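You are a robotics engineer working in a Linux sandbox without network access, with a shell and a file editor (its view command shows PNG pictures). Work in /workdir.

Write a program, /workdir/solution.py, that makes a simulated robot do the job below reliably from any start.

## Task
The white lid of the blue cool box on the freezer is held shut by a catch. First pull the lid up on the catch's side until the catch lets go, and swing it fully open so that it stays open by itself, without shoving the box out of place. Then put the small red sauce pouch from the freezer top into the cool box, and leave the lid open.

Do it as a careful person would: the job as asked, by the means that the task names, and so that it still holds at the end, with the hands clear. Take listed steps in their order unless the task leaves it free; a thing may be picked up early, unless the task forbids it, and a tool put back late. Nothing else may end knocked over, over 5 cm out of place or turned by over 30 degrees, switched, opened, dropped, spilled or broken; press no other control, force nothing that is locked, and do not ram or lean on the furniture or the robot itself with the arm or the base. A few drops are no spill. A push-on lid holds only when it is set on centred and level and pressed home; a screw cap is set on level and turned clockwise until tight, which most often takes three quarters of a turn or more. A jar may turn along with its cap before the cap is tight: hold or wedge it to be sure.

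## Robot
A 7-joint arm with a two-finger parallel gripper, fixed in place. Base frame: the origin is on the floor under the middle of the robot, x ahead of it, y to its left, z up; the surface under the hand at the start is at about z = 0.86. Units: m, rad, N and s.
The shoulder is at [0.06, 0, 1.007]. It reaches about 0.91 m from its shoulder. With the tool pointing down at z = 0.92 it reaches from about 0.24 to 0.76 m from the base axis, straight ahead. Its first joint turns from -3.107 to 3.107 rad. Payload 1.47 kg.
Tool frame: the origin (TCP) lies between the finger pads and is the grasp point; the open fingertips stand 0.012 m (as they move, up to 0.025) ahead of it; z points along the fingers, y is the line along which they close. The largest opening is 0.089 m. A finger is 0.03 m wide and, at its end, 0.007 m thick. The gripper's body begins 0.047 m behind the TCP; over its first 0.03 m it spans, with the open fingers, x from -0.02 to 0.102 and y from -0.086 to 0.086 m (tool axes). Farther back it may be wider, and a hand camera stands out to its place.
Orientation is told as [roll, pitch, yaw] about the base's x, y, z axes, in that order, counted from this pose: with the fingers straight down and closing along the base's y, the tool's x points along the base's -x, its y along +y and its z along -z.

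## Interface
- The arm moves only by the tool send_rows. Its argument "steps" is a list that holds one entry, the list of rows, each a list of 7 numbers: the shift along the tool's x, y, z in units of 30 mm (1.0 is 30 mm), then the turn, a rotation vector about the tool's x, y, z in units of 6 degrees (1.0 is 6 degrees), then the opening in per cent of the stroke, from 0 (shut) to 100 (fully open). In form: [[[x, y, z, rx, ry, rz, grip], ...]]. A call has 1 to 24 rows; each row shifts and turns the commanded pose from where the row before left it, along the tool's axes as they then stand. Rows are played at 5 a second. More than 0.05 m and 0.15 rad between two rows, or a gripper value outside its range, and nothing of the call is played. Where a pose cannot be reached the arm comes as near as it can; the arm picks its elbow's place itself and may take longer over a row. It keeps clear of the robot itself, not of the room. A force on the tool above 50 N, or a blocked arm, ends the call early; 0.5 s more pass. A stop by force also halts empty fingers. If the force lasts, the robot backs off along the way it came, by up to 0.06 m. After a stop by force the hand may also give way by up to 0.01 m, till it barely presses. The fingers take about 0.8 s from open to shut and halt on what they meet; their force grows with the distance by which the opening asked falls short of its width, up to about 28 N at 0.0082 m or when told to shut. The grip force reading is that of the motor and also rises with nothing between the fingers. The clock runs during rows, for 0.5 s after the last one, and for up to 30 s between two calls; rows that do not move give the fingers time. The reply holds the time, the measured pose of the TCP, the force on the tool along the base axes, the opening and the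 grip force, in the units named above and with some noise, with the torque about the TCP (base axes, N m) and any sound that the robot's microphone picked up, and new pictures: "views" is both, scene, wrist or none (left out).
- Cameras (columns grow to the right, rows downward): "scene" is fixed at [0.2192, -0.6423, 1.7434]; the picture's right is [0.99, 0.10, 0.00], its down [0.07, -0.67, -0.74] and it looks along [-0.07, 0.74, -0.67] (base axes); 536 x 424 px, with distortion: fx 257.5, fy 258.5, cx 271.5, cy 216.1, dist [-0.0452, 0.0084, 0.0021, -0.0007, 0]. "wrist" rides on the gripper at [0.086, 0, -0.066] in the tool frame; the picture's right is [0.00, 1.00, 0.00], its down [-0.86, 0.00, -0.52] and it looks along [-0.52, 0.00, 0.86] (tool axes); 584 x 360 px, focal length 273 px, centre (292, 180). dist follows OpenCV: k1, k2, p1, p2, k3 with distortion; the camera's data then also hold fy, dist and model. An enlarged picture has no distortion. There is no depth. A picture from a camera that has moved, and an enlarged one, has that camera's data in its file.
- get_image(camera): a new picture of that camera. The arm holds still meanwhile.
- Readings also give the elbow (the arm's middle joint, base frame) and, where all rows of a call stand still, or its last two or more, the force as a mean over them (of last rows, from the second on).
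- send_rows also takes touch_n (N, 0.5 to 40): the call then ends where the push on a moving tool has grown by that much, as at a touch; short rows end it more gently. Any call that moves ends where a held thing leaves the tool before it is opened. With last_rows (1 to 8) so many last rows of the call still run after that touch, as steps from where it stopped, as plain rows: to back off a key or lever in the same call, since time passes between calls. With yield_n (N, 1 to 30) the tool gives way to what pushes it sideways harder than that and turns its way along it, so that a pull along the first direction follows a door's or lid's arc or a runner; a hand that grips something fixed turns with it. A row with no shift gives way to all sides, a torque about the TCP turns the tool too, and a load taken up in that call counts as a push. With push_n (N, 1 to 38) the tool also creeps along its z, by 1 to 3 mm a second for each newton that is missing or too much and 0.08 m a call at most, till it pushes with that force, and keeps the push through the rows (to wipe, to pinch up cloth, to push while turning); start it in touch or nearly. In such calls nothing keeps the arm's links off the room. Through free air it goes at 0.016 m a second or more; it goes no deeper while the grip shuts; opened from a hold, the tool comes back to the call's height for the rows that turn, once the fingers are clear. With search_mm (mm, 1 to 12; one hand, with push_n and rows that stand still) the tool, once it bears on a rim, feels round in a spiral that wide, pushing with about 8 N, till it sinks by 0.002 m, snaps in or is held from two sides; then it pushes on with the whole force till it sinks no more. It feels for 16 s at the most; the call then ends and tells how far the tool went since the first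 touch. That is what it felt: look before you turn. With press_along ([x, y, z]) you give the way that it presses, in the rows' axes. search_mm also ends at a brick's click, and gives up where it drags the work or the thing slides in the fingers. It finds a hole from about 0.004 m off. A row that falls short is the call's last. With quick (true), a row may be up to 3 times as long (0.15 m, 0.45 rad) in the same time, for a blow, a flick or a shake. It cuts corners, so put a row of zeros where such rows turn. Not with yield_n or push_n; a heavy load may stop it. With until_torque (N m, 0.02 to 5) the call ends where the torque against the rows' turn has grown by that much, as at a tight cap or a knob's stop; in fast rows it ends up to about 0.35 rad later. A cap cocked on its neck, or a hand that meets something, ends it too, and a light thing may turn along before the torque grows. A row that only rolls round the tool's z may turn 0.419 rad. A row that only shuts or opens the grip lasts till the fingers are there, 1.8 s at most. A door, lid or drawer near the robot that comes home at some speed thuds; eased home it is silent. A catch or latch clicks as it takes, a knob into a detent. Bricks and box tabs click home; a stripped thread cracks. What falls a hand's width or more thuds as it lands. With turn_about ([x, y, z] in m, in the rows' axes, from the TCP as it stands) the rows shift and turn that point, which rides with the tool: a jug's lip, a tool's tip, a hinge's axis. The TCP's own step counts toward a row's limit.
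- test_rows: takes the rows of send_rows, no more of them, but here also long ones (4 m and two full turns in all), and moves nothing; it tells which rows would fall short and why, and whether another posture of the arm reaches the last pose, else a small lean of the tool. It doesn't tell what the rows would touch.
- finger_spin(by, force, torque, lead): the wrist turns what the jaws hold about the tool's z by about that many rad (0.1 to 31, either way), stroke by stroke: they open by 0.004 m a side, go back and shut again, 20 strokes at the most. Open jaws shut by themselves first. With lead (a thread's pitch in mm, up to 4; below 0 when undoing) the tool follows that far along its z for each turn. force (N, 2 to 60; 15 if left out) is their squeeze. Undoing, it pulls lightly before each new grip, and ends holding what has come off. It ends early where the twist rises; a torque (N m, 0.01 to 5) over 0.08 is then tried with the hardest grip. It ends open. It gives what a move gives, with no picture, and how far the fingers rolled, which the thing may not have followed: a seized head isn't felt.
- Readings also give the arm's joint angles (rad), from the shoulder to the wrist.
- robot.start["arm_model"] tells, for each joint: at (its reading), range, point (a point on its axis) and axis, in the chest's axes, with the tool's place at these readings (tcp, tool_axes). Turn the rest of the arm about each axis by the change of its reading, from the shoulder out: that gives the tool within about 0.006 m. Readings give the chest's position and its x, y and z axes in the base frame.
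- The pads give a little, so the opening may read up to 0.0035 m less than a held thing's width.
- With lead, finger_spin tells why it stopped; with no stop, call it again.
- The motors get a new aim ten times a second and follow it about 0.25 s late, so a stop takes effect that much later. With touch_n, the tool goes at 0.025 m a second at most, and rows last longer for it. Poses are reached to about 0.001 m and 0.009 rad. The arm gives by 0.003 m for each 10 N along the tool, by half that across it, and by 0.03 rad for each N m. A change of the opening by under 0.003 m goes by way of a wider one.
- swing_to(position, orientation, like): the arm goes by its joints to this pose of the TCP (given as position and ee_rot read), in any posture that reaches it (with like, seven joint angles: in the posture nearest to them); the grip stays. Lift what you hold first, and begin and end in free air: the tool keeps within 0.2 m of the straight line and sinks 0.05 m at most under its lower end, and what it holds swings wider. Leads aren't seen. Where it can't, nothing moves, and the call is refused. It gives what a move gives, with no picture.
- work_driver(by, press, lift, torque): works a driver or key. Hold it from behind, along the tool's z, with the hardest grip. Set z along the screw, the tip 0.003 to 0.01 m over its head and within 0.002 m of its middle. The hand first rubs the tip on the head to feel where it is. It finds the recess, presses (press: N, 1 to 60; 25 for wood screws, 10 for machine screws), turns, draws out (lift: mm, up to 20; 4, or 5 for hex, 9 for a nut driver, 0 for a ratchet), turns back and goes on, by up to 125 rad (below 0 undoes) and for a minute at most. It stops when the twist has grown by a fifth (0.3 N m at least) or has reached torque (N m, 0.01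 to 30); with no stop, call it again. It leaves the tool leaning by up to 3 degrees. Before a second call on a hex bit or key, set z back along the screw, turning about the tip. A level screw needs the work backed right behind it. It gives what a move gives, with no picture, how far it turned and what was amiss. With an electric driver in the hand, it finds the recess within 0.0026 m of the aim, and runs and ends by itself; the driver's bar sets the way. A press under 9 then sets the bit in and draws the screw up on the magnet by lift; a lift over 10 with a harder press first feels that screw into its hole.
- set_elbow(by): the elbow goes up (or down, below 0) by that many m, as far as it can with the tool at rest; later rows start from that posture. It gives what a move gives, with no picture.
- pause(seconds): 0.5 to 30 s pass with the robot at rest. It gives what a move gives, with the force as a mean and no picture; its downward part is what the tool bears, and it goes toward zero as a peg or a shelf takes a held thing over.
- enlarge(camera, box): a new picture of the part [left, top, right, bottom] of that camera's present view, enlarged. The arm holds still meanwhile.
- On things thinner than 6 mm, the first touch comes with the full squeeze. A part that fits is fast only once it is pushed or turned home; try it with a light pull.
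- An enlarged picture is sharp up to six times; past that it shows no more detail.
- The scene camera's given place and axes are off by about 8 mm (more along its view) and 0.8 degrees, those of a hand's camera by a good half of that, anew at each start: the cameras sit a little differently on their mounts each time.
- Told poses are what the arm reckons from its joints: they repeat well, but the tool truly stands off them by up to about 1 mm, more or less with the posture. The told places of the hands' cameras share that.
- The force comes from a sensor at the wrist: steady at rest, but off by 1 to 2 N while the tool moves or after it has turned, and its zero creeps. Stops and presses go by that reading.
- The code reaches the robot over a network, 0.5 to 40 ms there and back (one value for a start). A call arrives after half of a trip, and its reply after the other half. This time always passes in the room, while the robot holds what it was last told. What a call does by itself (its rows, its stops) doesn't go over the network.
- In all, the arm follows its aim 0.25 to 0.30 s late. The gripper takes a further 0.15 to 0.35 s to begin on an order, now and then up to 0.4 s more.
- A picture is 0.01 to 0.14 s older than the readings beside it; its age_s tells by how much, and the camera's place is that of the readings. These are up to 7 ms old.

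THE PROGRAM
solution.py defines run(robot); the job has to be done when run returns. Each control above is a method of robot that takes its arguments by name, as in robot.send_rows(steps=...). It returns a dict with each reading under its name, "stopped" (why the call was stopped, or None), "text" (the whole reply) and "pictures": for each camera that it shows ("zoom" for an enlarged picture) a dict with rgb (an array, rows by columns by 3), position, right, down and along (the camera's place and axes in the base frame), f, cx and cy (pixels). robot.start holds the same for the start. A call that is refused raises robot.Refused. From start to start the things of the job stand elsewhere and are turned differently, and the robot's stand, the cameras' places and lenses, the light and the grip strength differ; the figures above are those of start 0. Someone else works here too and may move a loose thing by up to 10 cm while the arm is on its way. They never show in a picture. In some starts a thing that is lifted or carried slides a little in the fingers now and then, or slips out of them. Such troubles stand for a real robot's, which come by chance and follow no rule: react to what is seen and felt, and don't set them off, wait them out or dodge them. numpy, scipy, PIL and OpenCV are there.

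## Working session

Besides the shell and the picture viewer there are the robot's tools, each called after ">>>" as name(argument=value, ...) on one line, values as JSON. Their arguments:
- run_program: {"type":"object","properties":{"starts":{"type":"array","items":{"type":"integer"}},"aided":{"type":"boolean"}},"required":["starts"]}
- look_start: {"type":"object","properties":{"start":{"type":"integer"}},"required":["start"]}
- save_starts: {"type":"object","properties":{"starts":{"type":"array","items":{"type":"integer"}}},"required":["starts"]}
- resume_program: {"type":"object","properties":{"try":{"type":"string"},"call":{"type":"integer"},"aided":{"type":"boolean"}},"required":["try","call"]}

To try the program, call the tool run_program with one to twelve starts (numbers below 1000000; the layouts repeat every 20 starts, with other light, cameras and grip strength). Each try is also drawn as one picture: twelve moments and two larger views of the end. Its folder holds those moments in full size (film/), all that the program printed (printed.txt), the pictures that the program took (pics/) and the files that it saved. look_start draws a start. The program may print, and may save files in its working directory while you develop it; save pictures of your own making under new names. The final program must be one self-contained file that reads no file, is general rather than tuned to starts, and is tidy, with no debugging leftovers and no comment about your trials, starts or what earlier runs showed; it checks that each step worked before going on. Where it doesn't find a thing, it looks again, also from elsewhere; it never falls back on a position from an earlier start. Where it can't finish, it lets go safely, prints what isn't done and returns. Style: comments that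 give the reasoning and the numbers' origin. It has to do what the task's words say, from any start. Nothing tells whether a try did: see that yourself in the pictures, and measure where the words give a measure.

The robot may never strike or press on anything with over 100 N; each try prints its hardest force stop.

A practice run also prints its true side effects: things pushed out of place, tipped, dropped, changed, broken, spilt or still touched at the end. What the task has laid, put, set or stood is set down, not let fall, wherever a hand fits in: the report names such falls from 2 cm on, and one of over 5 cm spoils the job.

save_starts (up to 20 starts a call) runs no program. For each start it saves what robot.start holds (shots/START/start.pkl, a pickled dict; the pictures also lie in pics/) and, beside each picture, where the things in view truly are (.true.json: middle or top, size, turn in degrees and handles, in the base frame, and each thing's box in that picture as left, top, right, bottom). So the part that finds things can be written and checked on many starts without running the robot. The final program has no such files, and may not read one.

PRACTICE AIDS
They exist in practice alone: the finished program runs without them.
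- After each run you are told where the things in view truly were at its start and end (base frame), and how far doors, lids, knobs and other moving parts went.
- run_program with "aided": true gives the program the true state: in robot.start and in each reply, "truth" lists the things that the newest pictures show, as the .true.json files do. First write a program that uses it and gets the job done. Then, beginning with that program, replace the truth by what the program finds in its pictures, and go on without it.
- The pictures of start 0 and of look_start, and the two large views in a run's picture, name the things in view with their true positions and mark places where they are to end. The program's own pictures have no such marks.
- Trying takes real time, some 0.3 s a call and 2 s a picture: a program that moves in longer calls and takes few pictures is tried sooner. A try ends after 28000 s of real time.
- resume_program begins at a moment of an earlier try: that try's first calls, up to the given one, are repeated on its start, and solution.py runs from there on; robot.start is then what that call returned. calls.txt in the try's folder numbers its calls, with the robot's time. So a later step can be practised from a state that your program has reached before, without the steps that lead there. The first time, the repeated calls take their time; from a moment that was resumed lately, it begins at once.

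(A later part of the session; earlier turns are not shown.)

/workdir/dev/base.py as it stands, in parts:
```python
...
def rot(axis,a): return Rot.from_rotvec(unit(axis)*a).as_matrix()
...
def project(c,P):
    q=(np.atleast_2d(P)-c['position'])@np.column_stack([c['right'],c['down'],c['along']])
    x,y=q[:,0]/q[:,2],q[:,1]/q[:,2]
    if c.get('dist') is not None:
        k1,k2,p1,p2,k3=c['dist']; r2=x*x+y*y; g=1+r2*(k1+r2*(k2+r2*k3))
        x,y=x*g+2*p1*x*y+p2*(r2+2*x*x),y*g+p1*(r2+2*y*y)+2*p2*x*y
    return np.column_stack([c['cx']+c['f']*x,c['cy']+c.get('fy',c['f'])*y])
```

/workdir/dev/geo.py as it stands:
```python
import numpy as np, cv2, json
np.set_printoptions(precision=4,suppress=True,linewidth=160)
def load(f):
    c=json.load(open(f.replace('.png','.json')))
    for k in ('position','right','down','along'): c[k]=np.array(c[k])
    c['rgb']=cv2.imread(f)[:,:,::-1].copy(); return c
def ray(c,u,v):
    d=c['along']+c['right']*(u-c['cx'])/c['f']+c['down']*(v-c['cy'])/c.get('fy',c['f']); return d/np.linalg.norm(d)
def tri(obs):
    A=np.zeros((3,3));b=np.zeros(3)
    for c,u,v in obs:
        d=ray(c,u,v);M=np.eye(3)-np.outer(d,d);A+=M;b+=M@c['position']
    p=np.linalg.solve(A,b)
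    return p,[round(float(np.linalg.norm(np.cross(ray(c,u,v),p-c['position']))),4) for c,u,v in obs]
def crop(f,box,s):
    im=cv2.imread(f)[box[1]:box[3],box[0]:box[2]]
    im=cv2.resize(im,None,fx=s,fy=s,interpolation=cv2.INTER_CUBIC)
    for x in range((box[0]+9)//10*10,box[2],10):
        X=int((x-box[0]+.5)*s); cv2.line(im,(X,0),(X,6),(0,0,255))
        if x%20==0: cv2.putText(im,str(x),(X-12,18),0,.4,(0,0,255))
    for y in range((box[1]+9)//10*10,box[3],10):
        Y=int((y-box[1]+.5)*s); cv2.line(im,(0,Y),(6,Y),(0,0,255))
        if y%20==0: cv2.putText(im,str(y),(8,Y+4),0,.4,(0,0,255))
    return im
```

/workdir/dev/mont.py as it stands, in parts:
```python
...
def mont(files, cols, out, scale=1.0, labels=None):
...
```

View /workdir/dev/m.png

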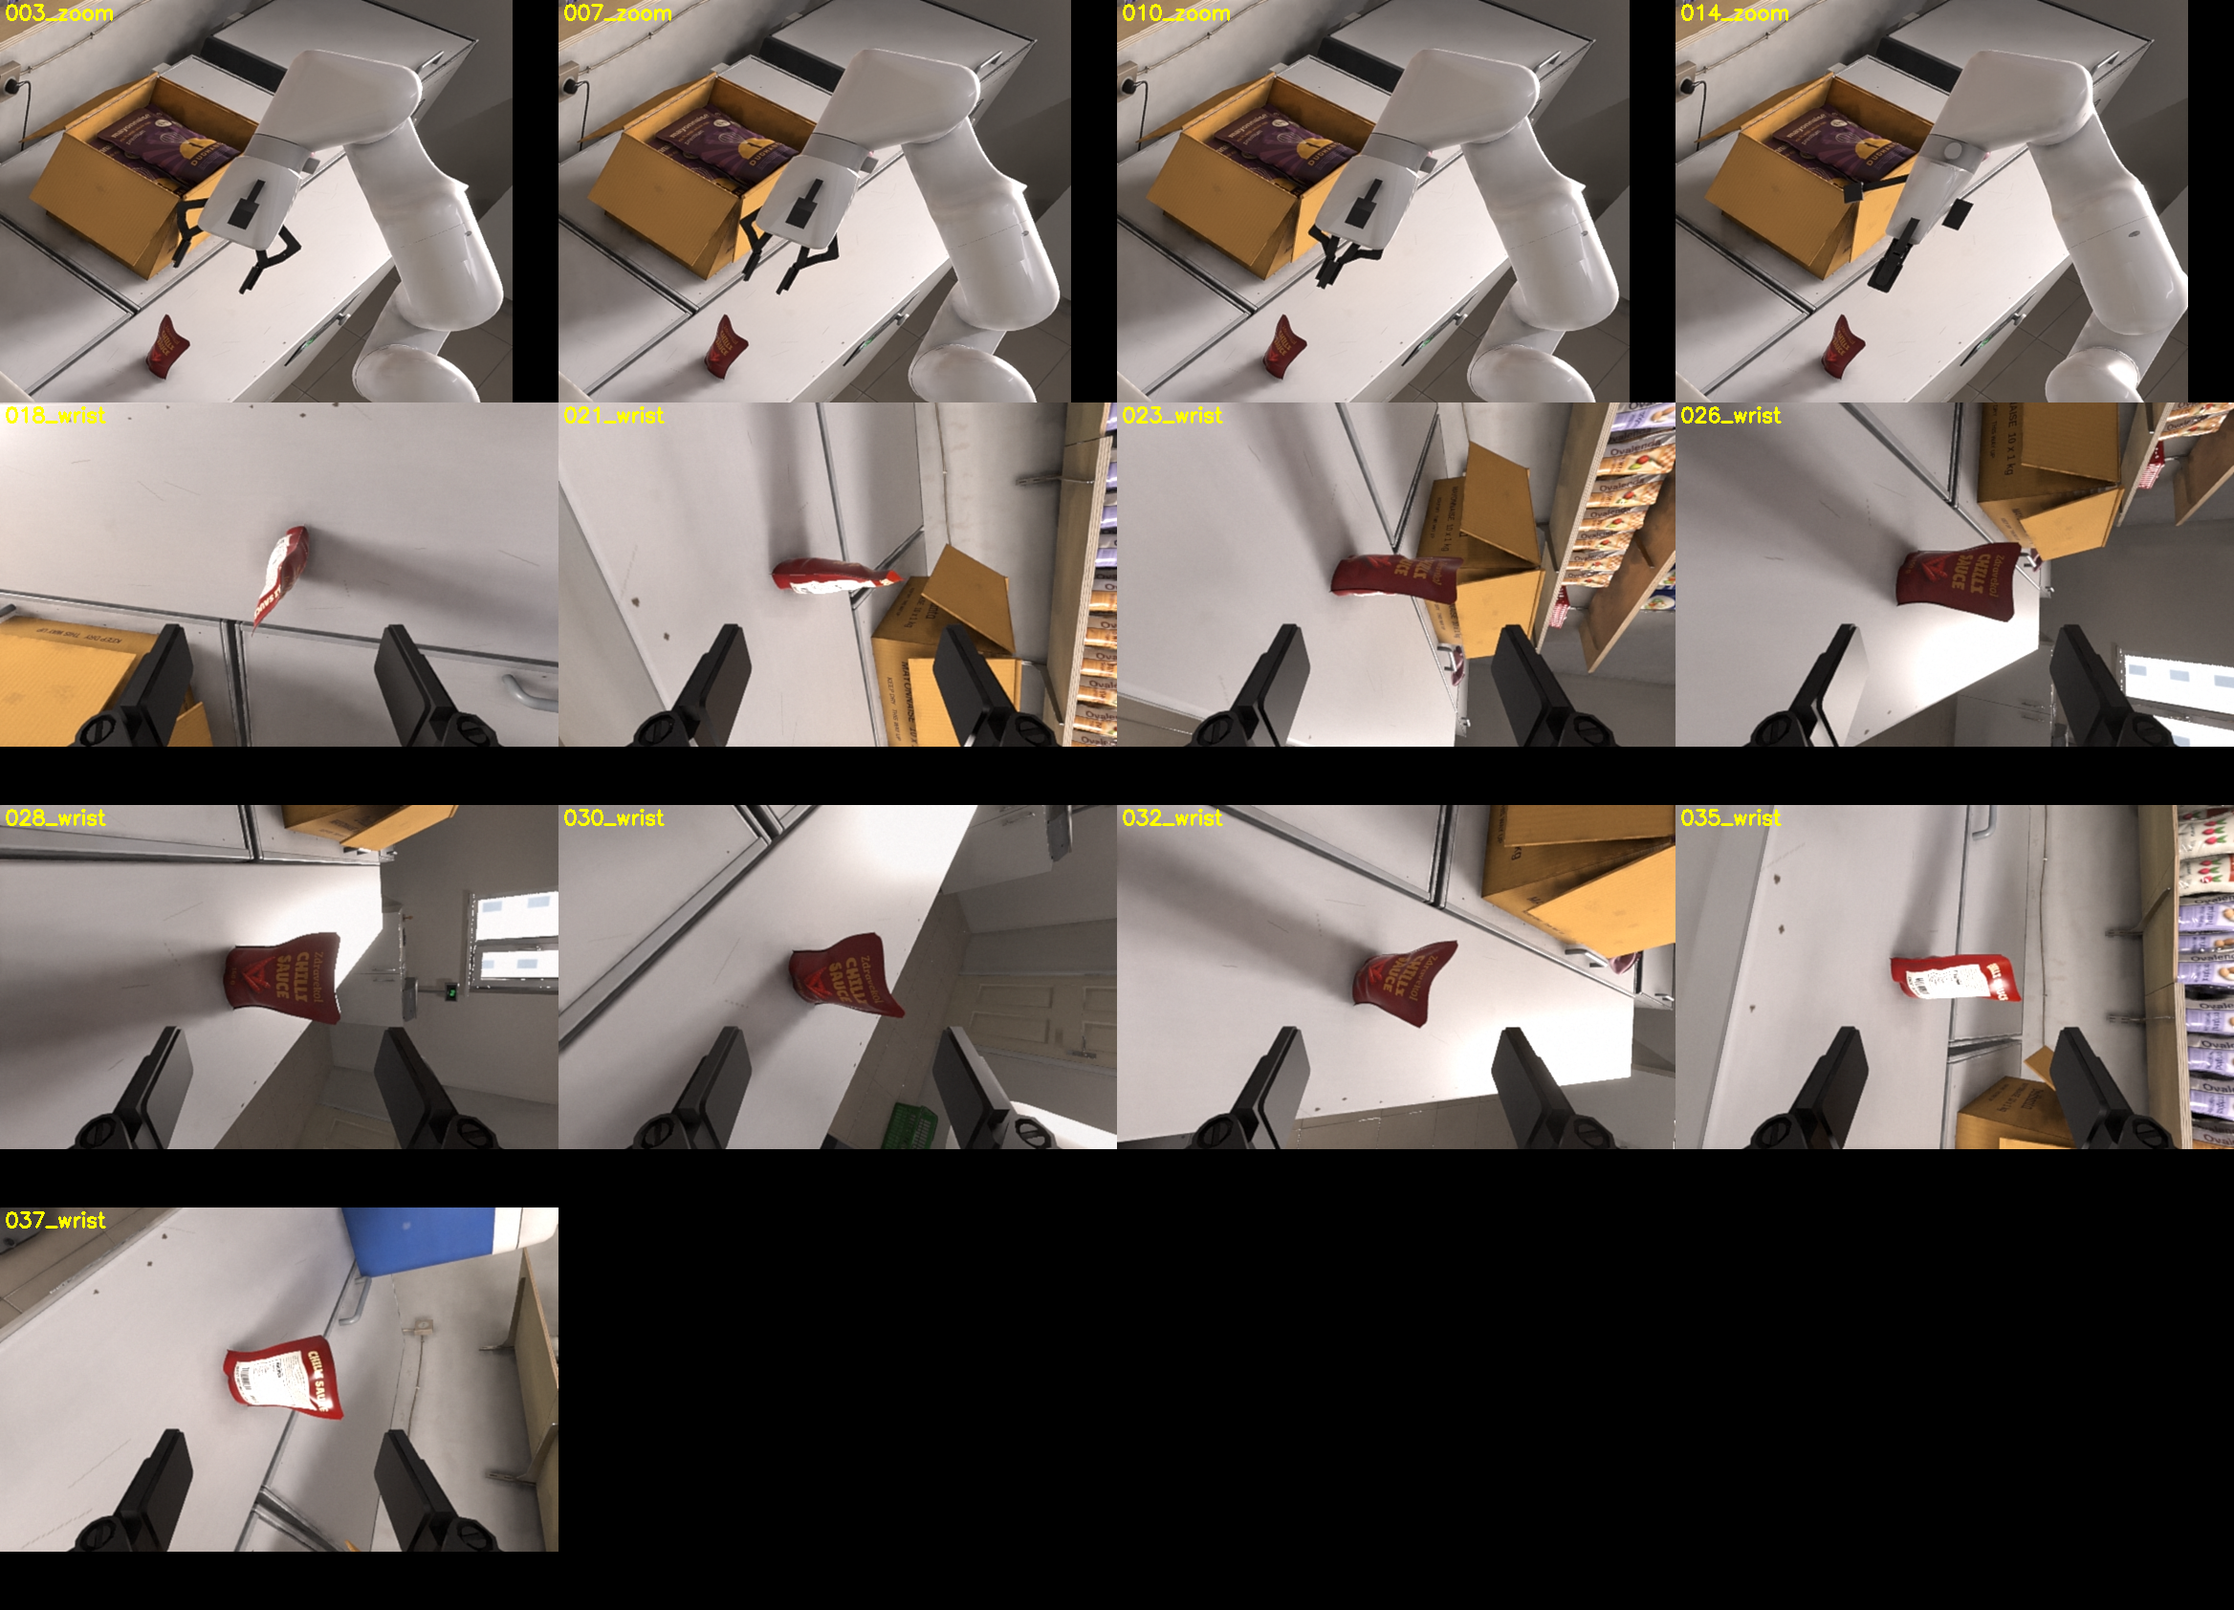

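```bash
cd /workdir; cat > dev/hand_meas.py <<'E'
import sys; sys.path.insert(0,'dev')
from base import *; from mont import mont
H=pickle.load(open('runs/006_start12/hand.pkl','rb'))
ims=[]
for nm,p,R,c in H:
    s=0.0005
    a=np.arange(-0.13,0.13,s); z=np.arange(-0.33,0.04,s)
    A,Z=np.meshgrid(a,z)
    ax=0 if nm=='side' else 1
    P=p+A.reshape(-1,1)*R[:,ax]+Z.reshape(-1,1)*R[:,2]
    uv=project(c,P).reshape(*A.shape,2).astype(np.float32)
    im=cv2.remap(c['rgb'][:,:,::-1].copy(),uv[...,0]-.5,uv[...,1]-.5,cv2.INTER_CUBIC)
    im=(255*(im/255.)**0.6).astype(np.uint8)
    for v in np.arange(-0.12,0.121,0.02):
        X=int((v+0.13)/s); im[::4,X]=(0,255,0); cv2.putText(im,'%d'%round(v*100),(X-8,735),0,.4,(0,0,255))
    for v in np.arange(-0.32,0.03,0.02):
        Y=int((v+0.33)/s); im[Y,::4]=(0,255,0); cv2.putText(im,'%d'%round(v*100),(0,Y+4),0,.4,(0,0,255))
    ims.append(im)
mont(ims,4,'dev/m.png',0.9)
E
python3 dev/hand_meas.py
cat > dev/hull.py <<'E'
import sys; sys.path.insert(0,'dev')
from base import *; from mont import mont
from scipy import ndimage as ni
V=pickle.load(open('runs/006_start12/pouch.pkl','rb'))
P0=np.array([0.501,-0.262,0.86]); Rp=rot([0,0,1],np.radians(157))
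s=0.001
X,Y,Z=np.meshgrid(np.arange(-.06,.0601,s),np.arange(-.04,.0401,s),np.arange(0,.13,0.002),indexing='ij')
P=P0+np.stack([X,Y,Z],-1).reshape(-1,3)@Rp.T
cnt=np.zeros(len(P));ims=[]
for p,R,c,t in V:
    im=c['rgb'].astype(float); r,g,b=im[...,0],im[...,1],im[...,2]
    m=(r>1.55*g+4)&(r>1.45*b)&(g-b<0.35*(r-b)+3)
    roi=np.zeros_like(m); roi[100:250,210:380]=1
    m&=roi
    m=ni.binary_closing(m,iterations=2); l,n=ni.label(m); k=np.argmax(np.bincount(l.ravel())[1:])+1; m=l==k
    m=ni.binary_fill_holes(ni.binary_closing(m,iterations=9))
    o=c['rgb'][:,:,::-1].copy(); o[m&~ni.binary_erosion(m)]=(0,255,0); ims.append(o[100:260,200:380])
    uv=np.round(project(c,P)-.5).astype(int).clip(0,[583,359])
    cnt+=ni.binary_dilation(m,iterations=2)[uv[:,1],uv[:,0]]
occ=(cnt>=len(V)-1).reshape(X.shape)
for k in range(0,occ.shape[2],3):
    o=occ[:,:,k]
    if not o.any(): continue
    xs=X[:,:,k][o]; 
    row='z %3d x %3d %3d |'%(Z[0,0,k]*1000,xs.min()*1000,xs.max()*1000)
    for x in (-36,-24,-12,0,12,24,36):
        ys=Y[0,:,0][o[60+x]]
        row+=' %3d..%3d'%(ys.min()*1000,ys.max()*1000) if len(ys) else '         '
    print(row)
mont(ims,9,'dev/m2.png',1.0)
E
python3 dev/hull.py
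```

```text
z   0 x -28  26 |           -3..  8  -8.. 10 -10.. 11  -8.. 11  -1..  5         
z   6 x -29  32 |            0..  8 -13.. 10 -15.. 13 -12.. 15  -8.. 12         
z  12 x -28  33 |            3..  4 -13..-13 -16.. 10 -12.. 15  -8.. 12         
z  18 x  -8  32 |                            -18.. -5 -15.. 11  -7.. 12         
z  24 x  -6  31 |                            -16.. -5 -15..  2  -7.. 12         
z  30 x -10  31 |                            -16.. -7 -15..  2  -7.. 10         
z  36 x  -9  29 |                            -16.. -7 -14..  1  -6..  8         
z  42 x  -6  31 |                            -15.. -7 -15..  0  -8..  8         
z  48 x  -3  31 |                            -12.. -8 -14..  0  -8..  6         
z  54 x   1  32 |                                     -12..  0  -8..  8         
z  60 x   2  33 |                                     -10.. -2  -9..  8         
z  66 x -30  34 |                                      -8.. -3  -9..  5         
z  72 x -32  35 |                                      -7.. -4  -8..  2         
z  78 x -34  36 |                                      -7.. -4  -9..  3   0..  0
z  84 x -34  37 |            3..  5                    -9.. -3  -9..  3   0..  5
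z  90 x -34  38 |           -1..  7  -7..  5  -5..  1  -8..  2  -9..  5   0..  4
z  96 x -32  38 |           -3..  3  -6..  8  -8..  6  -4..  6  -9..  8   0..  6
z 102 x -35  39 |   0..  1  -2..  4  -5..  8  -6..  5  -2..  8  -7..  6  -2..  6
z 108 x -30  39 |           -6..  4  -5..  3  -6..  3  -4..  6  -7..  9   0..  4
z 114 x -24  39 |            0..  3  -1..  2  -5..  0  -6..  0  -2..  5   1..  6
```

View /workdir/dev/m.png

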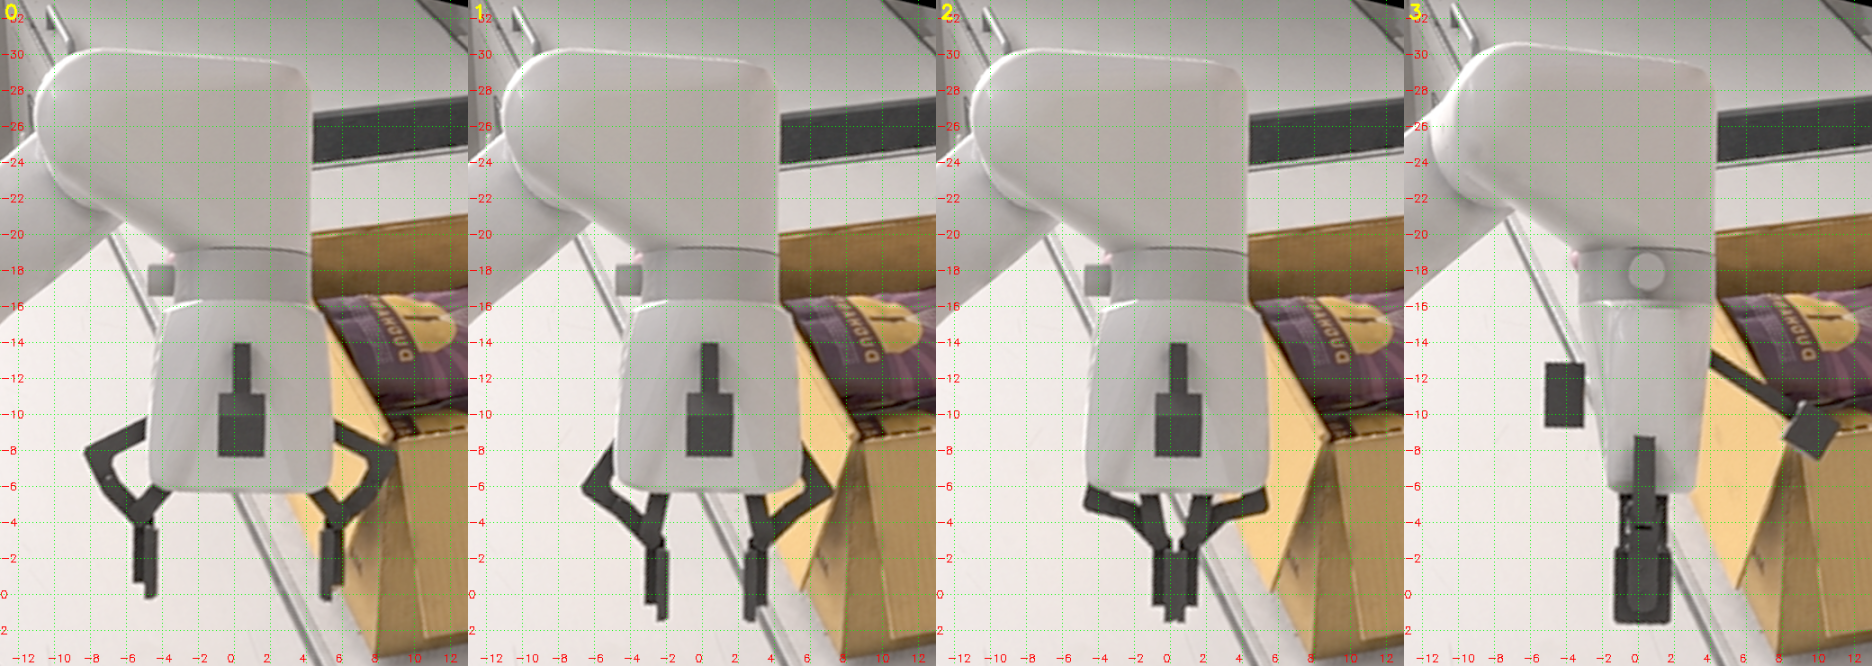

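```bash
cd /workdir; cat > dev/kin.py <<'E'
import numpy as np, pickle
from scipy.spatial.transform import Rotation as Rot
class Kin:
    def __init__(s,start):
        m=start['arm_model']; c=np.array(start['chest position']); A=np.array(start['chest axes']).T
        s.q0=np.array(m['at']); s.lim=np.array(m['range'])
        s.pt=np.array(m['point'])@A.T+c; ax=np.array(m['axis'])@A.T; s.ax=ax/np.linalg.norm(ax,axis=1)[:,None]
        s.tcp=A@np.array(m['tcp'])+c; s.R0=A@np.array(m['tool_axes']).T
    def fk(s,q):
        Rs=Rot.from_rotvec(s.ax*(q-s.q0)[:,None]).as_matrix()
        R=np.eye(3); t=np.zeros(3); pts=[];axs=[]
        for i in range(7):
            pts.append(R@s.pt[i]+t); axs.append(R@s.ax[i])
            t=t+R@(s.pt[i]-Rs[i]@s.pt[i]); R=R@Rs[i]
        return R@s.tcp+t,R@s.R0,np.array(pts),np.array(axs)
    def step(s,q,p,R,W=np.ones(7),it=6):
        for _ in range(it):
            tp,tR,pts,axs=s.fk(q)
            e=np.r_[p-tp,Rot.from_matrix(R@tR.T).as_rotvec()]
            J=np.vstack([np.cross(axs,tp-pts).T,axs.T])*W
            q=q+W*(J.T@np.linalg.solve(J@J.T+1e-5*np.eye(6),e))
        return q
E
cat > dev/t1.py <<'E'
import sys,re; sys.path.insert(0,'dev')
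from kin import *
np.set_printoptions(precision=3,suppress=True,linewidth=160)
for run,st in (('005_start0',0),('006_start12',12)):
    K=Kin(pickle.load(open(f'shots/{st}/start.pkl','rb')))
    Q=[K.q0]+[np.array(eval(re.search(r' q (\[.*?\])',l).group(1))) for l in open(f'runs/{run}/printed.txt') if l.startswith('t ')]
    P=[np.array(re.search(r' p \[(.*?)\]',l).group(1).split(),float) for l in open(f'runs/{run}/printed.txt') if l.startswith('t ')]
    for i in range(len(Q)-1):
        p0,R0,_,_=K.fk(Q[i]); p1,R1,pts,_=K.fk(Q[i+1]); w=Rot.from_matrix(R0.T@R1).as_rotvec()
        if np.abs(Q[i+1]-Q[i]).max()<0.08: continue
        q=Q[i]
        for k in np.linspace(0,1,21)[1:]: q=K.step(q,p0+k*(p1-p0),R0@Rot.from_rotvec(w*k).as_matrix(),it=2)
        print('dq',Q[i+1]-Q[i],'pred err',q-Q[i+1],'fk err',p1-P[i],'elbow',pts[3])
E
python3 dev/t1.py
```

```text
dq [ 0.147 -0.888 -0.561  0.315  0.285 -1.049 -0.245] pred err [ 0.059 -0.106  0.068 -0.009 -0.124  0.039  0.094] fk err [-0.     0.     0.001] elbow [ 0.137 -0.283  0.957]
dq [ 0.058 -0.002 -0.082  0.166 -0.075 -0.227  0.   ] pred err [ 0.001 -0.002  0.001 -0.    -0.002  0.001  0.002] fk err [-0. -0.  0.] elbow [ 0.154 -0.277  0.953]
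dq [ 0.066  0.085  0.066 -0.058  0.027 -0.028  0.056] pred err [ 0.001 -0.001  0.    -0.    -0.002  0.     0.001] fk err [ 0. -0. -0.] elbow [ 0.193 -0.267  1.009]
dq [ 0.035  0.068  0.044  0.007  0.001 -0.119  0.057] pred err [ 0.    -0.     0.    -0.    -0.001  0.     0.001] fk err [ 0. -0. -0.] elbow [ 0.2   -0.262  1.031]
dq [ 0.037  0.086  0.03   0.004  0.002 -0.136  0.072] pred err [ 0.    -0.001  0.    -0.    -0.001  0.     0.001] fk err [ 0. -0. -0.] elbow [ 0.208 -0.253  1.057]
dq [ 0.052  0.101  0.014 -0.016 -0.003 -0.126  0.065] pred err [-0.001  0.001 -0.     0.     0.002 -0.    -0.001] fk err [-0.001  0.     0.   ] elbow [ 0.218 -0.24   1.087]
dq [ 0.052  0.119 -0.009 -0.01  -0.007 -0.162  0.064] pred err [-0.     0.    -0.     0.     0.001 -0.    -0.001] fk err [-0. -0.  0.] elbow [ 0.225 -0.221  1.12 ]
dq [ 0.03   0.069 -0.019 -0.009  0.    -0.09   0.033] pred err [-0.     0.001  0.     0.     0.003 -0.    -0.002] fk err [ 0. -0. -0.] elbow [ 0.231 -0.196  1.151]
dq [ 0.044  0.067 -0.029 -0.015  0.006 -0.081  0.026] pred err [-0.     0.001  0.     0.     0.004 -0.    -0.003] fk err [ 0.     0.    -0.001] elbow [ 0.236 -0.165  1.181]
dq [-0.66  -0.262  0.393  0.072 -0.042  0.891 -0.039] pred err [-0.003  0.003 -0.     0.     0.005 -0.001 -0.004] fk err [ 0.     0.    -0.001] elbow [ 0.136 -0.244  1.159]
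dq [ 0.106  0.689 -0.119 -0.478 -0.105  0.71  -0.148] pred err [ 0.022 -0.012 -0.005 -0.001 -0.017  0.006  0.011] fk err [-0. -0. -0.] elbow [ 0.127 -0.089  1.283]
dq [ 0.92   0.178 -0.904 -0.356  0.068  0.293 -0.063] pred err [ 0.002  0.002 -0.005  0.     0.003 -0.001 -0.002] fk err [ 0.001 -0.001 -0.   ] elbow [0.168 0.011 1.284]
dq [ 0.077 -0.171 -0.065 -0.074 -0.085  0.04  -0.049] pred err [ 0.006  0.009 -0.019  0.001  0.013 -0.004 -0.007] fk err [ 0. -0.  0.] elbow [0.213 0.004 1.262]
dq [ 0.431  0.212 -0.983 -0.863  0.446  0.084  0.808] pred err [ 0. -0.  0. -0. -0.  0.  0.] fk err [0. 0. 0.] elbow [ 0.17  -0.164  1.23 ]
dq [ 0.031  0.18  -0.384  0.027  0.249 -0.016  1.384] pred err [ 0.003  0.004 -0.01  -0.     0.005  0.001 -0.004] fk err [-0. -0. -0.] elbow [ 0.164 -0.137  1.25 ]
dq [ 0.422 -0.156 -0.054 -0.449 -0.279  0.324 -0.52 ] pred err [-0.028 -0.005  0.071  0.027 -0.032 -0.01   0.021] fk err [ 0.001 -0.     0.   ] elbow [ 0.237 -0.11   1.22 ]
dq [-1.061 -0.003  0.74   1.396 -0.691 -0.937 -2.302] pred err [-0.002  0.003 -0.001  0.     0.002 -0.002 -0.002] fk err [ 0.    -0.001  0.001] elbow [ 0.06  -0.181  1.243]
dq [-1.038 -0.784 -0.149  0.908  0.223 -1.068  0.904] pred err [ 0.    -0.001 -0.    -0.    -0.001  0.     0.001] fk err [ 0.  0. -0.] elbow [-0.208 -0.123  1.044]
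dq [-0.119 -0.218 -0.323  0.347 -1.801 -0.082  1.479] pred err [ 0.215  1.157  0.463  0.175  2.037 -1.469 -1.17 ] fk err [0. 0. 0.] elbow [-0.22  -0.091  0.963]
dq [ 1.067  0.162  0.575 -0.049  0.086  1.333  0.989] pred err [ 0.105 -0.34  -0.158  0.039 -0.321  0.219 -0.27 ] fk err [0. 0. 0.] elbow [-0.   -0.29  1.04]
dq [ 0.754  0.191 -0.109 -0.616  0.242  0.595  0.471] pred err [-0.001  0.003 -0.    -0.     0.003 -0.002  0.002] fk err [-0.  0. -0.] elbow [ 0.212 -0.242  1.09 ]
dq [ 0.26  -0.03   0.047 -0.605  0.02   0.147  0.239] pred err [-0.001  0.003 -0.002 -0.     0.004 -0.002  0.002] fk err [0.    0.001 0.   ] elbow [ 0.27  -0.197  1.084]
dq [-0.913 -0.442  0.388  0.865  0.235 -0.723 -0.893] pred err [ 0.093 -0.096  0.038  0.008 -0.065  0.117 -0.033] fk err [-0.  0.  0.] elbow [ 0.02  -0.293  0.972]
dq [-0.55  -0.019 -0.51  -0.628  1.217 -0.514 -2.609] pred err [ 0.283 -0.496  0.43  -0.056 -0.41   0.381  0.287] fk err [ 0.     0.001 -0.   ] elbow [-0.114 -0.233  0.944]
dq [ 0.775  0.368 -0.029 -1.086  0.124  0.712 -0.332] pred err [ 0.003 -0.011  0.02  -0.002 -0.017  0.006  0.009] fk err [-0.  0. -0.] elbow [ 0.099 -0.292  1.049]
```

```bash
cd /workdir; cat > dev/boxshape.py <<'E'
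import sys,glob,json; sys.path.insert(0,'dev')
from base import *; from geo import load; from mont import mont
from scipy.optimize import least_squares
from scipy import ndimage as ni
def ring(a,b,r,z):
    t=np.linspace(0,np.pi/2,9); pts=[]
    for k,(sx,sy) in enumerate([(1,1),(-1,1),(-1,-1),(1,-1)]):
        u=t+k*np.pi/2
        pts.append(np.column_stack([sx*(a-r)+r*np.cos(u),sy*(b-r)+r*np.sin(u)]))
    out=[]
    for k in range(4):
        out+= [pts[k],np.linspace(pts[k][-1],pts[(k+1)%4][0],24)]
    p=np.vstack(out); return np.column_stack([p,np.full(len(p),z)])
def blue(rgb):
    im=cv2.GaussianBlur(rgb.astype(np.float32),(0,0),0.8); r,g,b=im[...,0],im[...,1],im[...,2]
    return (b-r>0.22*(b+r)+4)&(b>1.12*g)
def sd(c,P,uv):
    q=(P-c['position'])@np.column_stack([c['right'],c['down'],c['along']]); q=q[q[:,2]>0.02]
    p=q[:,:2]/q[:,2:]*c['f']
    h=p[cv2.convexHull(p.astype(np.float32),returnPoints=False)[:,0]]
    e=np.roll(h,-1,0)-h; L=np.linalg.norm(e,axis=1); k=L>1e-3; n=np.column_stack([e[:,1],-e[:,0]])[k]/L[k,None]
    return (uv@n.T-(n*h[k]).sum(1)).max(1)
V=[]
for i in range(20):
    t=json.load(open(f'shots/{i}/pics/000_scene.true.json'))['things']; b=[x for x in t if x['name']=='cool box'][0]
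    V.append((i,load(f'shots/{i}/pics/000_wrist.png'),b))
for k in range(1,6): V.append((0,load(f'runs/003_start0/pics/00{k}_wrist.png'),V[0][2]))
V.append((12,load('runs/006_start12/pics/037_wrist.png'),V[12][2]))
O=[]
for i,c,b in V:
    m=ni.binary_opening(blue(c['rgb']),iterations=2); l,n=ni.label(m)
    if n==0: continue
    m=l==np.argmax(np.bincount(l.ravel())[1:])+1
    if m.sum()<3000: continue
    e=m&~ni.binary_erosion(m,border_value=1); e&=~ni.binary_dilation((c['rgb'].max(2)<50),iterations=4)
    v,u=np.nonzero(e); uv=np.column_stack([u+.5-c['cx'],v+.5-c['cy']])[::6]
    O.append((i,c,b,uv))
def res(x,show=False):
    a0,b0,r0,a1,b1,r1,a2,b2,r2,zb,sx=x[:11]; out=[]
    lo,hi=ring(a0,b0,r0,0.861),ring(a1,b1,r1,zb)
    body=np.vstack([lo+(hi-lo)*k for k in np.linspace(0,1,6)]); top=np.vstack([ring(a2,b2,r2,zb),ring(a2,b2,r2,1.151),ring(a2-.008,b2-.008,r2,1.2)])
    for i,c,b,uv in O:
        B=rot([0,0,1],np.radians(b['yaw']))@rot([0,1,0],sx); e=x[11+6*i:17+6*i]
        A=np.column_stack([c['right'],c['down'],c['along']]); A2=A@Rot.from_rotvec(e[3:]).as_matrix()
        c2=dict(c,position=c['position']+A@e[:3],right=A2[:,0],down=A2[:,1],along=A2[:,2])
        T=lambda P:(P-[0,0,1.005])@B.T+b['centre']
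        r=np.maximum(sd(c2,T(body),uv),-sd(c2,T(top),uv))+.5; out.append(r)
        if show: print(i,len(r),'%.2f'%np.median(np.abs(r)),e[:3]*1000,np.degrees(e[3:]))
    out=np.concatenate(out); out=np.sign(out)*np.sqrt(np.log1p(out**2))
    return np.r_[out,(x[11:].reshape(-1,6)/[.003,.003,.003,.005,.005,.005]).ravel(),(b2-0.128)*3000]
x0=np.r_[.17,.112,.03,.18,.124,.035,.185,.128,.04,1.114,-.007,np.zeros(120)]
S=np.zeros((len(res(x0)),len(x0)),bool); S[:,:11]=1; k=0
for i,c,b,uv in O: S[k:k+len(uv),11+6*i:17+6*i]=1; k+=len(uv)
S[k+np.arange(120),11+np.arange(120)]=1
s=least_squares(lambda x:res(x-1),x0+1,jac_sparsity=S,diff_step=1e-4,x_scale=0.003,max_nfev=60)
print(s.x[:11]-1); res(s.x-1,True)
E
time python3 dev/boxshape.py
python3 -c "
import sys; sys.path.insert(0,'dev')
from geo import *
d='runs/005_start0/pics/'
C={i:load(d+'0%d_wrist.png'%i) for i in (28,29,30,31)}
print('floor far front',tri([(C[29],205,128),(C[30],229,172),(C[31],240,182)]))
print('floor far back',tri([(C[28],58,141),(C[29],305,112),(C[30],331,172),(C[31],354,183)]))
def hit(c,u,v,z): d=ray(c,u,v); return c['position']+d*(z-c['position'][2])/d[2]-[0.508,0.278,0]
for i in (30,31):
  im=C[i]['rgb'].astype(float); b=(im[...,2]-im[...,0])>0.2*(im[...,2]+im[...,0])+4
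  for v in (20,120,200):
    e=np.nonzero(np.diff(b[v].astype(int)))[0]; print(i,v,[hit(C[i],u+1,v,1.149)[:2] for u in e])
im=C[30]['rgb'].astype(float); b=(im[...,2]-im[...,0])>0.15*(im[...,2]+im[...,0])+4
print([hit(C[30],290,v+1,1.149) for v in np.nonzero(np.diff(b[:,290].astype(int)))[0]])
"
```

```text
[ 0.1641  0.1126  0.0104  0.1922  0.1273  0.052   0.1868  0.1289  0.037   1.1208 -0.0176]
0 114 1.41 [ 7.2605  5.8412 -0.7197] [ 0.708  -0.0616 -0.11  ]
2 75 1.92 [0.4805 7.276  1.2439] [ 0.2644  0.0552 -0.0444]
3 129 0.82 [-2.8887 -2.3195 -6.592 ] [ 0.0772 -0.8327  0.0967]
4 83 0.77 [-3.3755 -5.0573  3.3966] [-0.1266 -0.122   0.1725]
5 76 0.45 [3.0102 5.6443 1.6207] [-0.5136  0.3357  0.025 ]
6 73 0.74 [-0.7248  1.1613  2.2235] [ 0.1938 -0.0979 -0.1404]
7 92 1.07 [-1.7967  1.7123 -2.4569] [-0.2818 -0.0938  0.0646]
8 58 0.89 [ 0.8281  2.8478 -1.5459] [ 0.5884  0.3784 -0.4518]
9 102 0.80 [ 0.6253  0.3709 -1.7836] [ 0.3803  0.1037 -0.2472]
10 79 0.26 [ 3.805  -0.2635 -1.1608] [-0.1577  0.1139 -0.115 ]
11 76 0.26 [6.9617 5.436  2.9071] [-0.353   0.5364  0.4083]
12 78 0.51 [  2.9176   4.9883 -14.8546] [ 0.112  -0.1252 -0.6791]
13 85 0.33 [-2.8283  2.493   0.2762] [-0.103  -0.5206 -0.0245]
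14 68 0.29 [ 3.652   7.9059 -0.5362] [-0.6328 -0.0446 -0.1635]
16 89 0.76 [ 0.5534 -1.4508 -5.4107] [ 0.1469 -0.1364 -0.2591]
17 83 0.76 [-4.2681  6.785  -2.3637] [ 0.8495 -0.003   0.0809]
18 150 0.52 [-3.5802  1.1365  1.3934] [-0.222   0.5622  0.1079]
19 41 2.25 [1.727  2.1933 0.4059] [-0.0776  0.0551  0.2154]
0 68 2.09 [ 7.2605  5.8412 -0.7197] [ 0.708  -0.0616 -0.11  ]
0 117 2.00 [ 7.2605  5.8412 -0.7197] [ 0.708  -0.0616 -0.11  ]
0 93 1.08 [ 7.2605  5.8412 -0.7197] [ 0.708  -0.0616 -0.11  ]
0 129 20.29 [ 7.2605  5.8412 -0.7197] [ 0.708  -0.0616 -0.11  ]
0 59 0.49 [ 7.2605  5.8412 -0.7197] [ 0.708  -0.0616 -0.11  ]
12 44 0.71 [  2.9176   4.9883 -14.8546] [ 0.112  -0.1252 -0.6791]
floor far front (array([0.6472, 0.1816, 0.8951]), [0.0009, 0.0022, 0.0014])
floor far back (array([0.6387, 0.3603, 0.914 ]), [0.0019, 0.0013, 0.0012, 0.0041])
30 20 [array([-0.1269, -0.1109]), array([-0.1269, -0.1078]), array([-0.1257,  0.1078]), array([-0.1257,  0.1168])]
30 120 [array([-0.0781, -0.1179]), array([-0.0779, -0.1087]), array([-0.0734,  0.1075]), array([-0.0732,  0.1169])]
30 200 [array([-0.0186, -0.1184]), array([-0.0182, -0.109 ]), array([-0.0097,  0.1078]), array([-0.0094,  0.1155])]
31 20 [array([-0.0848, -0.1113]), array([-0.0848, -0.1085])]
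31 120 [array([-0.0479, -0.1189]), array([-0.0478, -0.109 ]), array([-0.045 ,  0.1077])]
31 200 [array([-0.006 , -0.1192]), array([-0.0057, -0.1094]), array([0.0011, 0.1078]), array([0.0013, 0.1149])]
[]
real	0m2.548s
user	0m2.514s
sys	0m0.132s
```

```bash
cd /workdir; python3 - <<'E'
s=open('dev/boxshape.py').read()
s=s.replace("for k in range(1,6): V","for k in (1,2,3,5): V")
s=s.replace("if show: print(","if show: ims.append(draw(c,uv,r)); print(")
s=s.replace("def res(","""ims=[]
def draw(c,uv,r):
    o=c['rgb'][:,:,::-1].copy()
    for (u,v),e in zip(uv,r): cv2.circle(o,(int(u+c['cx']),int(v+c['cy'])),2,(0,255,0) if abs(e)<1 else (0,0,255) if e>0 else (0,255,255),-1)
    return o
def res(""")
s=s[:s.index("s=least_squares")]+"""
x=x0.copy()
for it in range(25):
    r=res(x); J=np.zeros((len(r),len(x)))
    for j in range(11):
        d=np.zeros(len(x)); d[j]=3e-4; J[:,j]=(res(x+d)-res(x-d))/6e-4
    for j in range(6):
        d=np.zeros(len(x)); d[11+j::6]=3e-4; g=(res(x+d)-res(x-d))/6e-4
        J[:,11+j::6]=S[:,11+j::6]*g[:,None]
    w=np.ones(len(r)); sc=max(1,8*0.75**it); w[:-121]=1/(1+(r[:-121]/sc)**2)*.3
    x-=np.linalg.solve(J.T@(w[:,None]*J)+np.eye(len(x))*1e4,J.T@(w*r))
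print(x[:11]); res(x,True); mont(ims[::2],4,'dev/m.png',0.75)
"""
s=s.replace("; out=np.sign(out)*np.sqrt(np.log1p(out**2))","")
open('dev/boxshape.py','w').write(s)
E
python3 dev/boxshape.py
```

```text
[ 0.1626  0.1169  0.0127  0.1944  0.1283  0.0545  0.1857  0.1279  0.0357  1.1132 -0.0107]
0 114 0.90 [-1.3419  2.1063 -1.9512] [-0.2041  0.4225 -0.2054]
2 75 2.06 [0.4814 4.1581 0.3684] [ 0.0575  0.0946 -0.0622]
3 129 0.91 [-7.3576 -3.4243 -1.2039] [ 0.061  -0.666   0.0144]
4 83 0.65 [-1.3389 -6.5806  2.648 ] [-0.1464 -0.3266  0.0918]
5 76 0.69 [2.0215 2.8953 5.0613] [-0.2995  0.1687  0.3004]
6 73 0.70 [ 0.0963 -1.5458  1.416 ] [ 0.2222 -0.0277 -0.0509]
7 92 1.05 [-1.5157  0.6984 -1.7205] [-0.0839 -0.0133 -0.0205]
8 58 0.94 [-0.3779  1.3007 -0.0463] [ 0.3322  0.0589 -0.1233]
9 102 0.84 [-1.2743 -2.375   1.3788] [ 0.2    -0.0083 -0.0815]
10 79 0.24 [ 1.1516 -1.7324 -0.1867] [ 0.0674  0.0394 -0.0989]
11 76 0.34 [4.736  2.8642 4.9159] [-0.1393  0.3581  0.504 ]
12 78 0.61 [ 1.9274  2.2218 -9.1464] [-0.0228 -0.1642 -0.398 ]
13 85 0.29 [-5.9858  0.2033  1.5776] [-0.0546 -0.507  -0.1047]
14 68 0.29 [0.4211 3.5502 0.8863] [-0.3161 -0.0155  0.0649]
16 89 0.79 [-1.4312 -2.8825 -1.1848] [ 0.1495 -0.1517 -0.1504]
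17 83 1.40 [-4.1228  1.9517 -1.6631] [ 0.2377 -0.1453 -0.0233]
18 150 0.48 [-2.5892  0.1417  3.0179] [-0.1957  0.0626 -0.0248]
19 41 2.26 [1.2001 2.7698 0.3934] [-0.1497 -0.0259  0.2646]
0 68 0.47 [-1.3419  2.1063 -1.9512] [-0.2041  0.4225 -0.2054]
0 117 1.29 [-1.3419  2.1063 -1.9512] [-0.2041  0.4225 -0.2054]
0 93 0.44 [-1.3419  2.1063 -1.9512] [-0.2041  0.4225 -0.2054]
0 59 0.33 [-1.3419  2.1063 -1.9512] [-0.2041  0.4225 -0.2054]
12 44 1.01 [ 1.9274  2.2218 -9.1464] [-0.0228 -0.1642 -0.398 ]
```

View /workdir/dev/m.png

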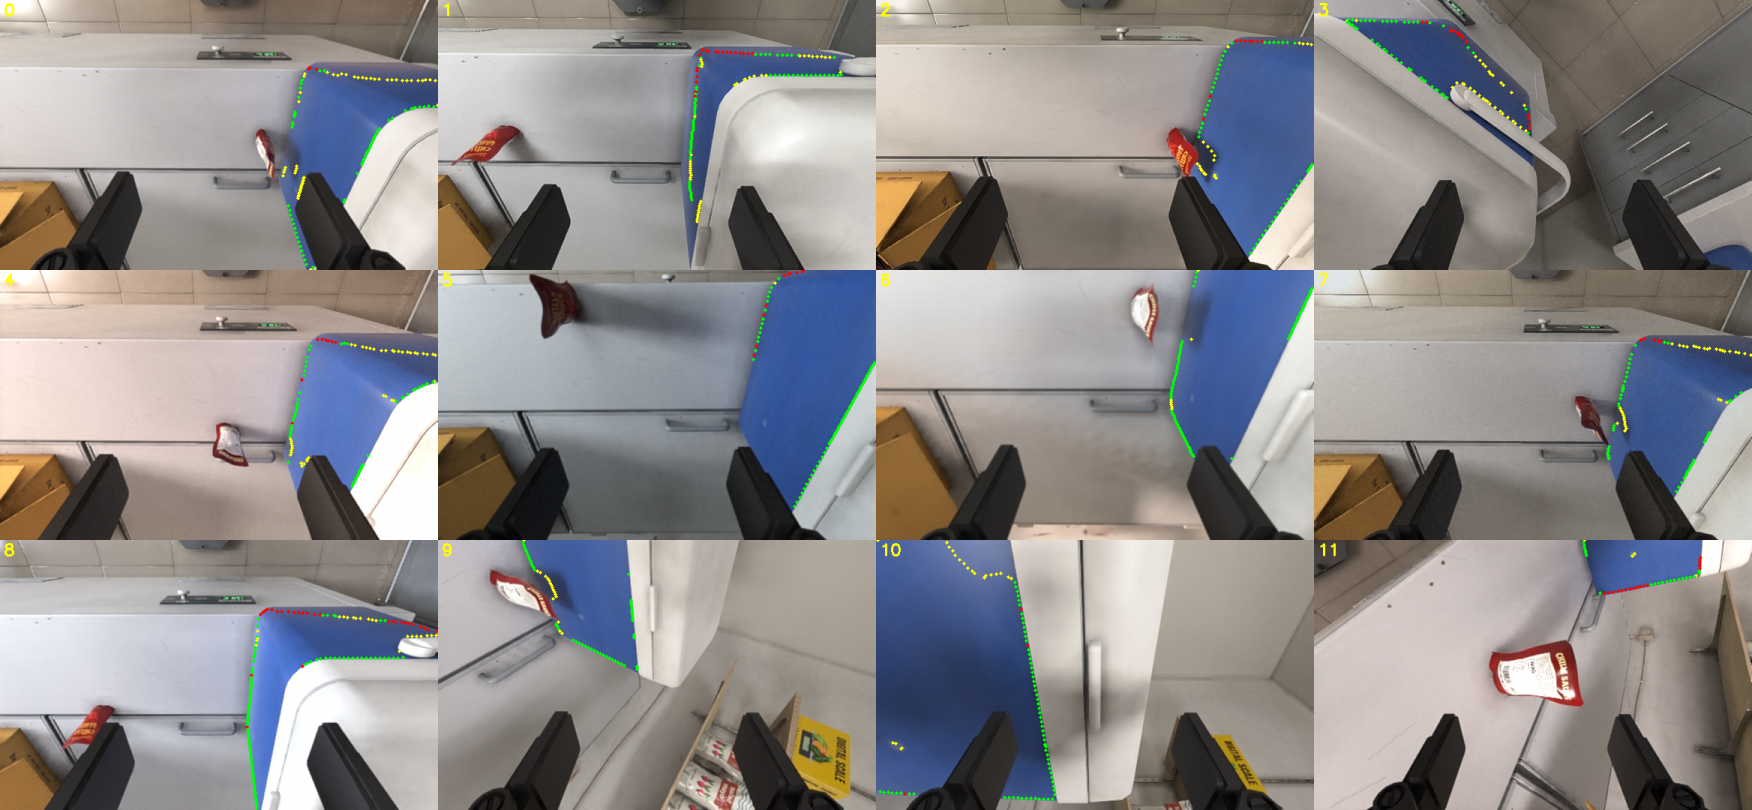

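```bash
cd /workdir; cat > dev/colour.py <<'E'
import numpy as np, cv2
def balanced(pic):
    im = cv2.GaussianBlur(pic['rgb'].astype(np.float32), (0, 0), 0.8)
    px = im[::4, ::4].reshape(-1, 3)
    grey = px[(px.min(1) > 70) & (px.max(1) < 250) & (px.max(1) < 1.35 * px.min(1))]
    if len(grey) > 200:
        im = im / np.median(grey / grey.mean(1, keepdims=True), axis=0).astype(np.float32)
    return im
def blueness(pic):
    r,g,b=np.moveaxis(balanced(pic),2,0)
    return (b-r)/(b+r+20)
E
python3 - <<'E'
import sys; sys.path.insert(0,'dev')
from colour import *; from geo import load; from mont import mont
ims=[]
for f in [f'shots/{i}/pics/000_wrist.png' for i in (0,4,5,6,7,9,11,16,19)]+['runs/003_start0/pics/003_wrist.png','shots/11/pics/000_scene.png','shots/16/pics/000_scene.png']:
    c=load(f); b=blueness(c); o=np.zeros(b.shape+(3,),np.uint8)
    for t,col in ((0.04,(80,80,80)),(0.08,(0,0,255)),(0.12,(0,255,255)),(0.16,(0,255,0)),(0.24,(255,0,0))): o[b>t]=col
    ims.append(o[:360])
mont(ims,4,'dev/m.png',0.6)
E
```

```text
(no output)
```

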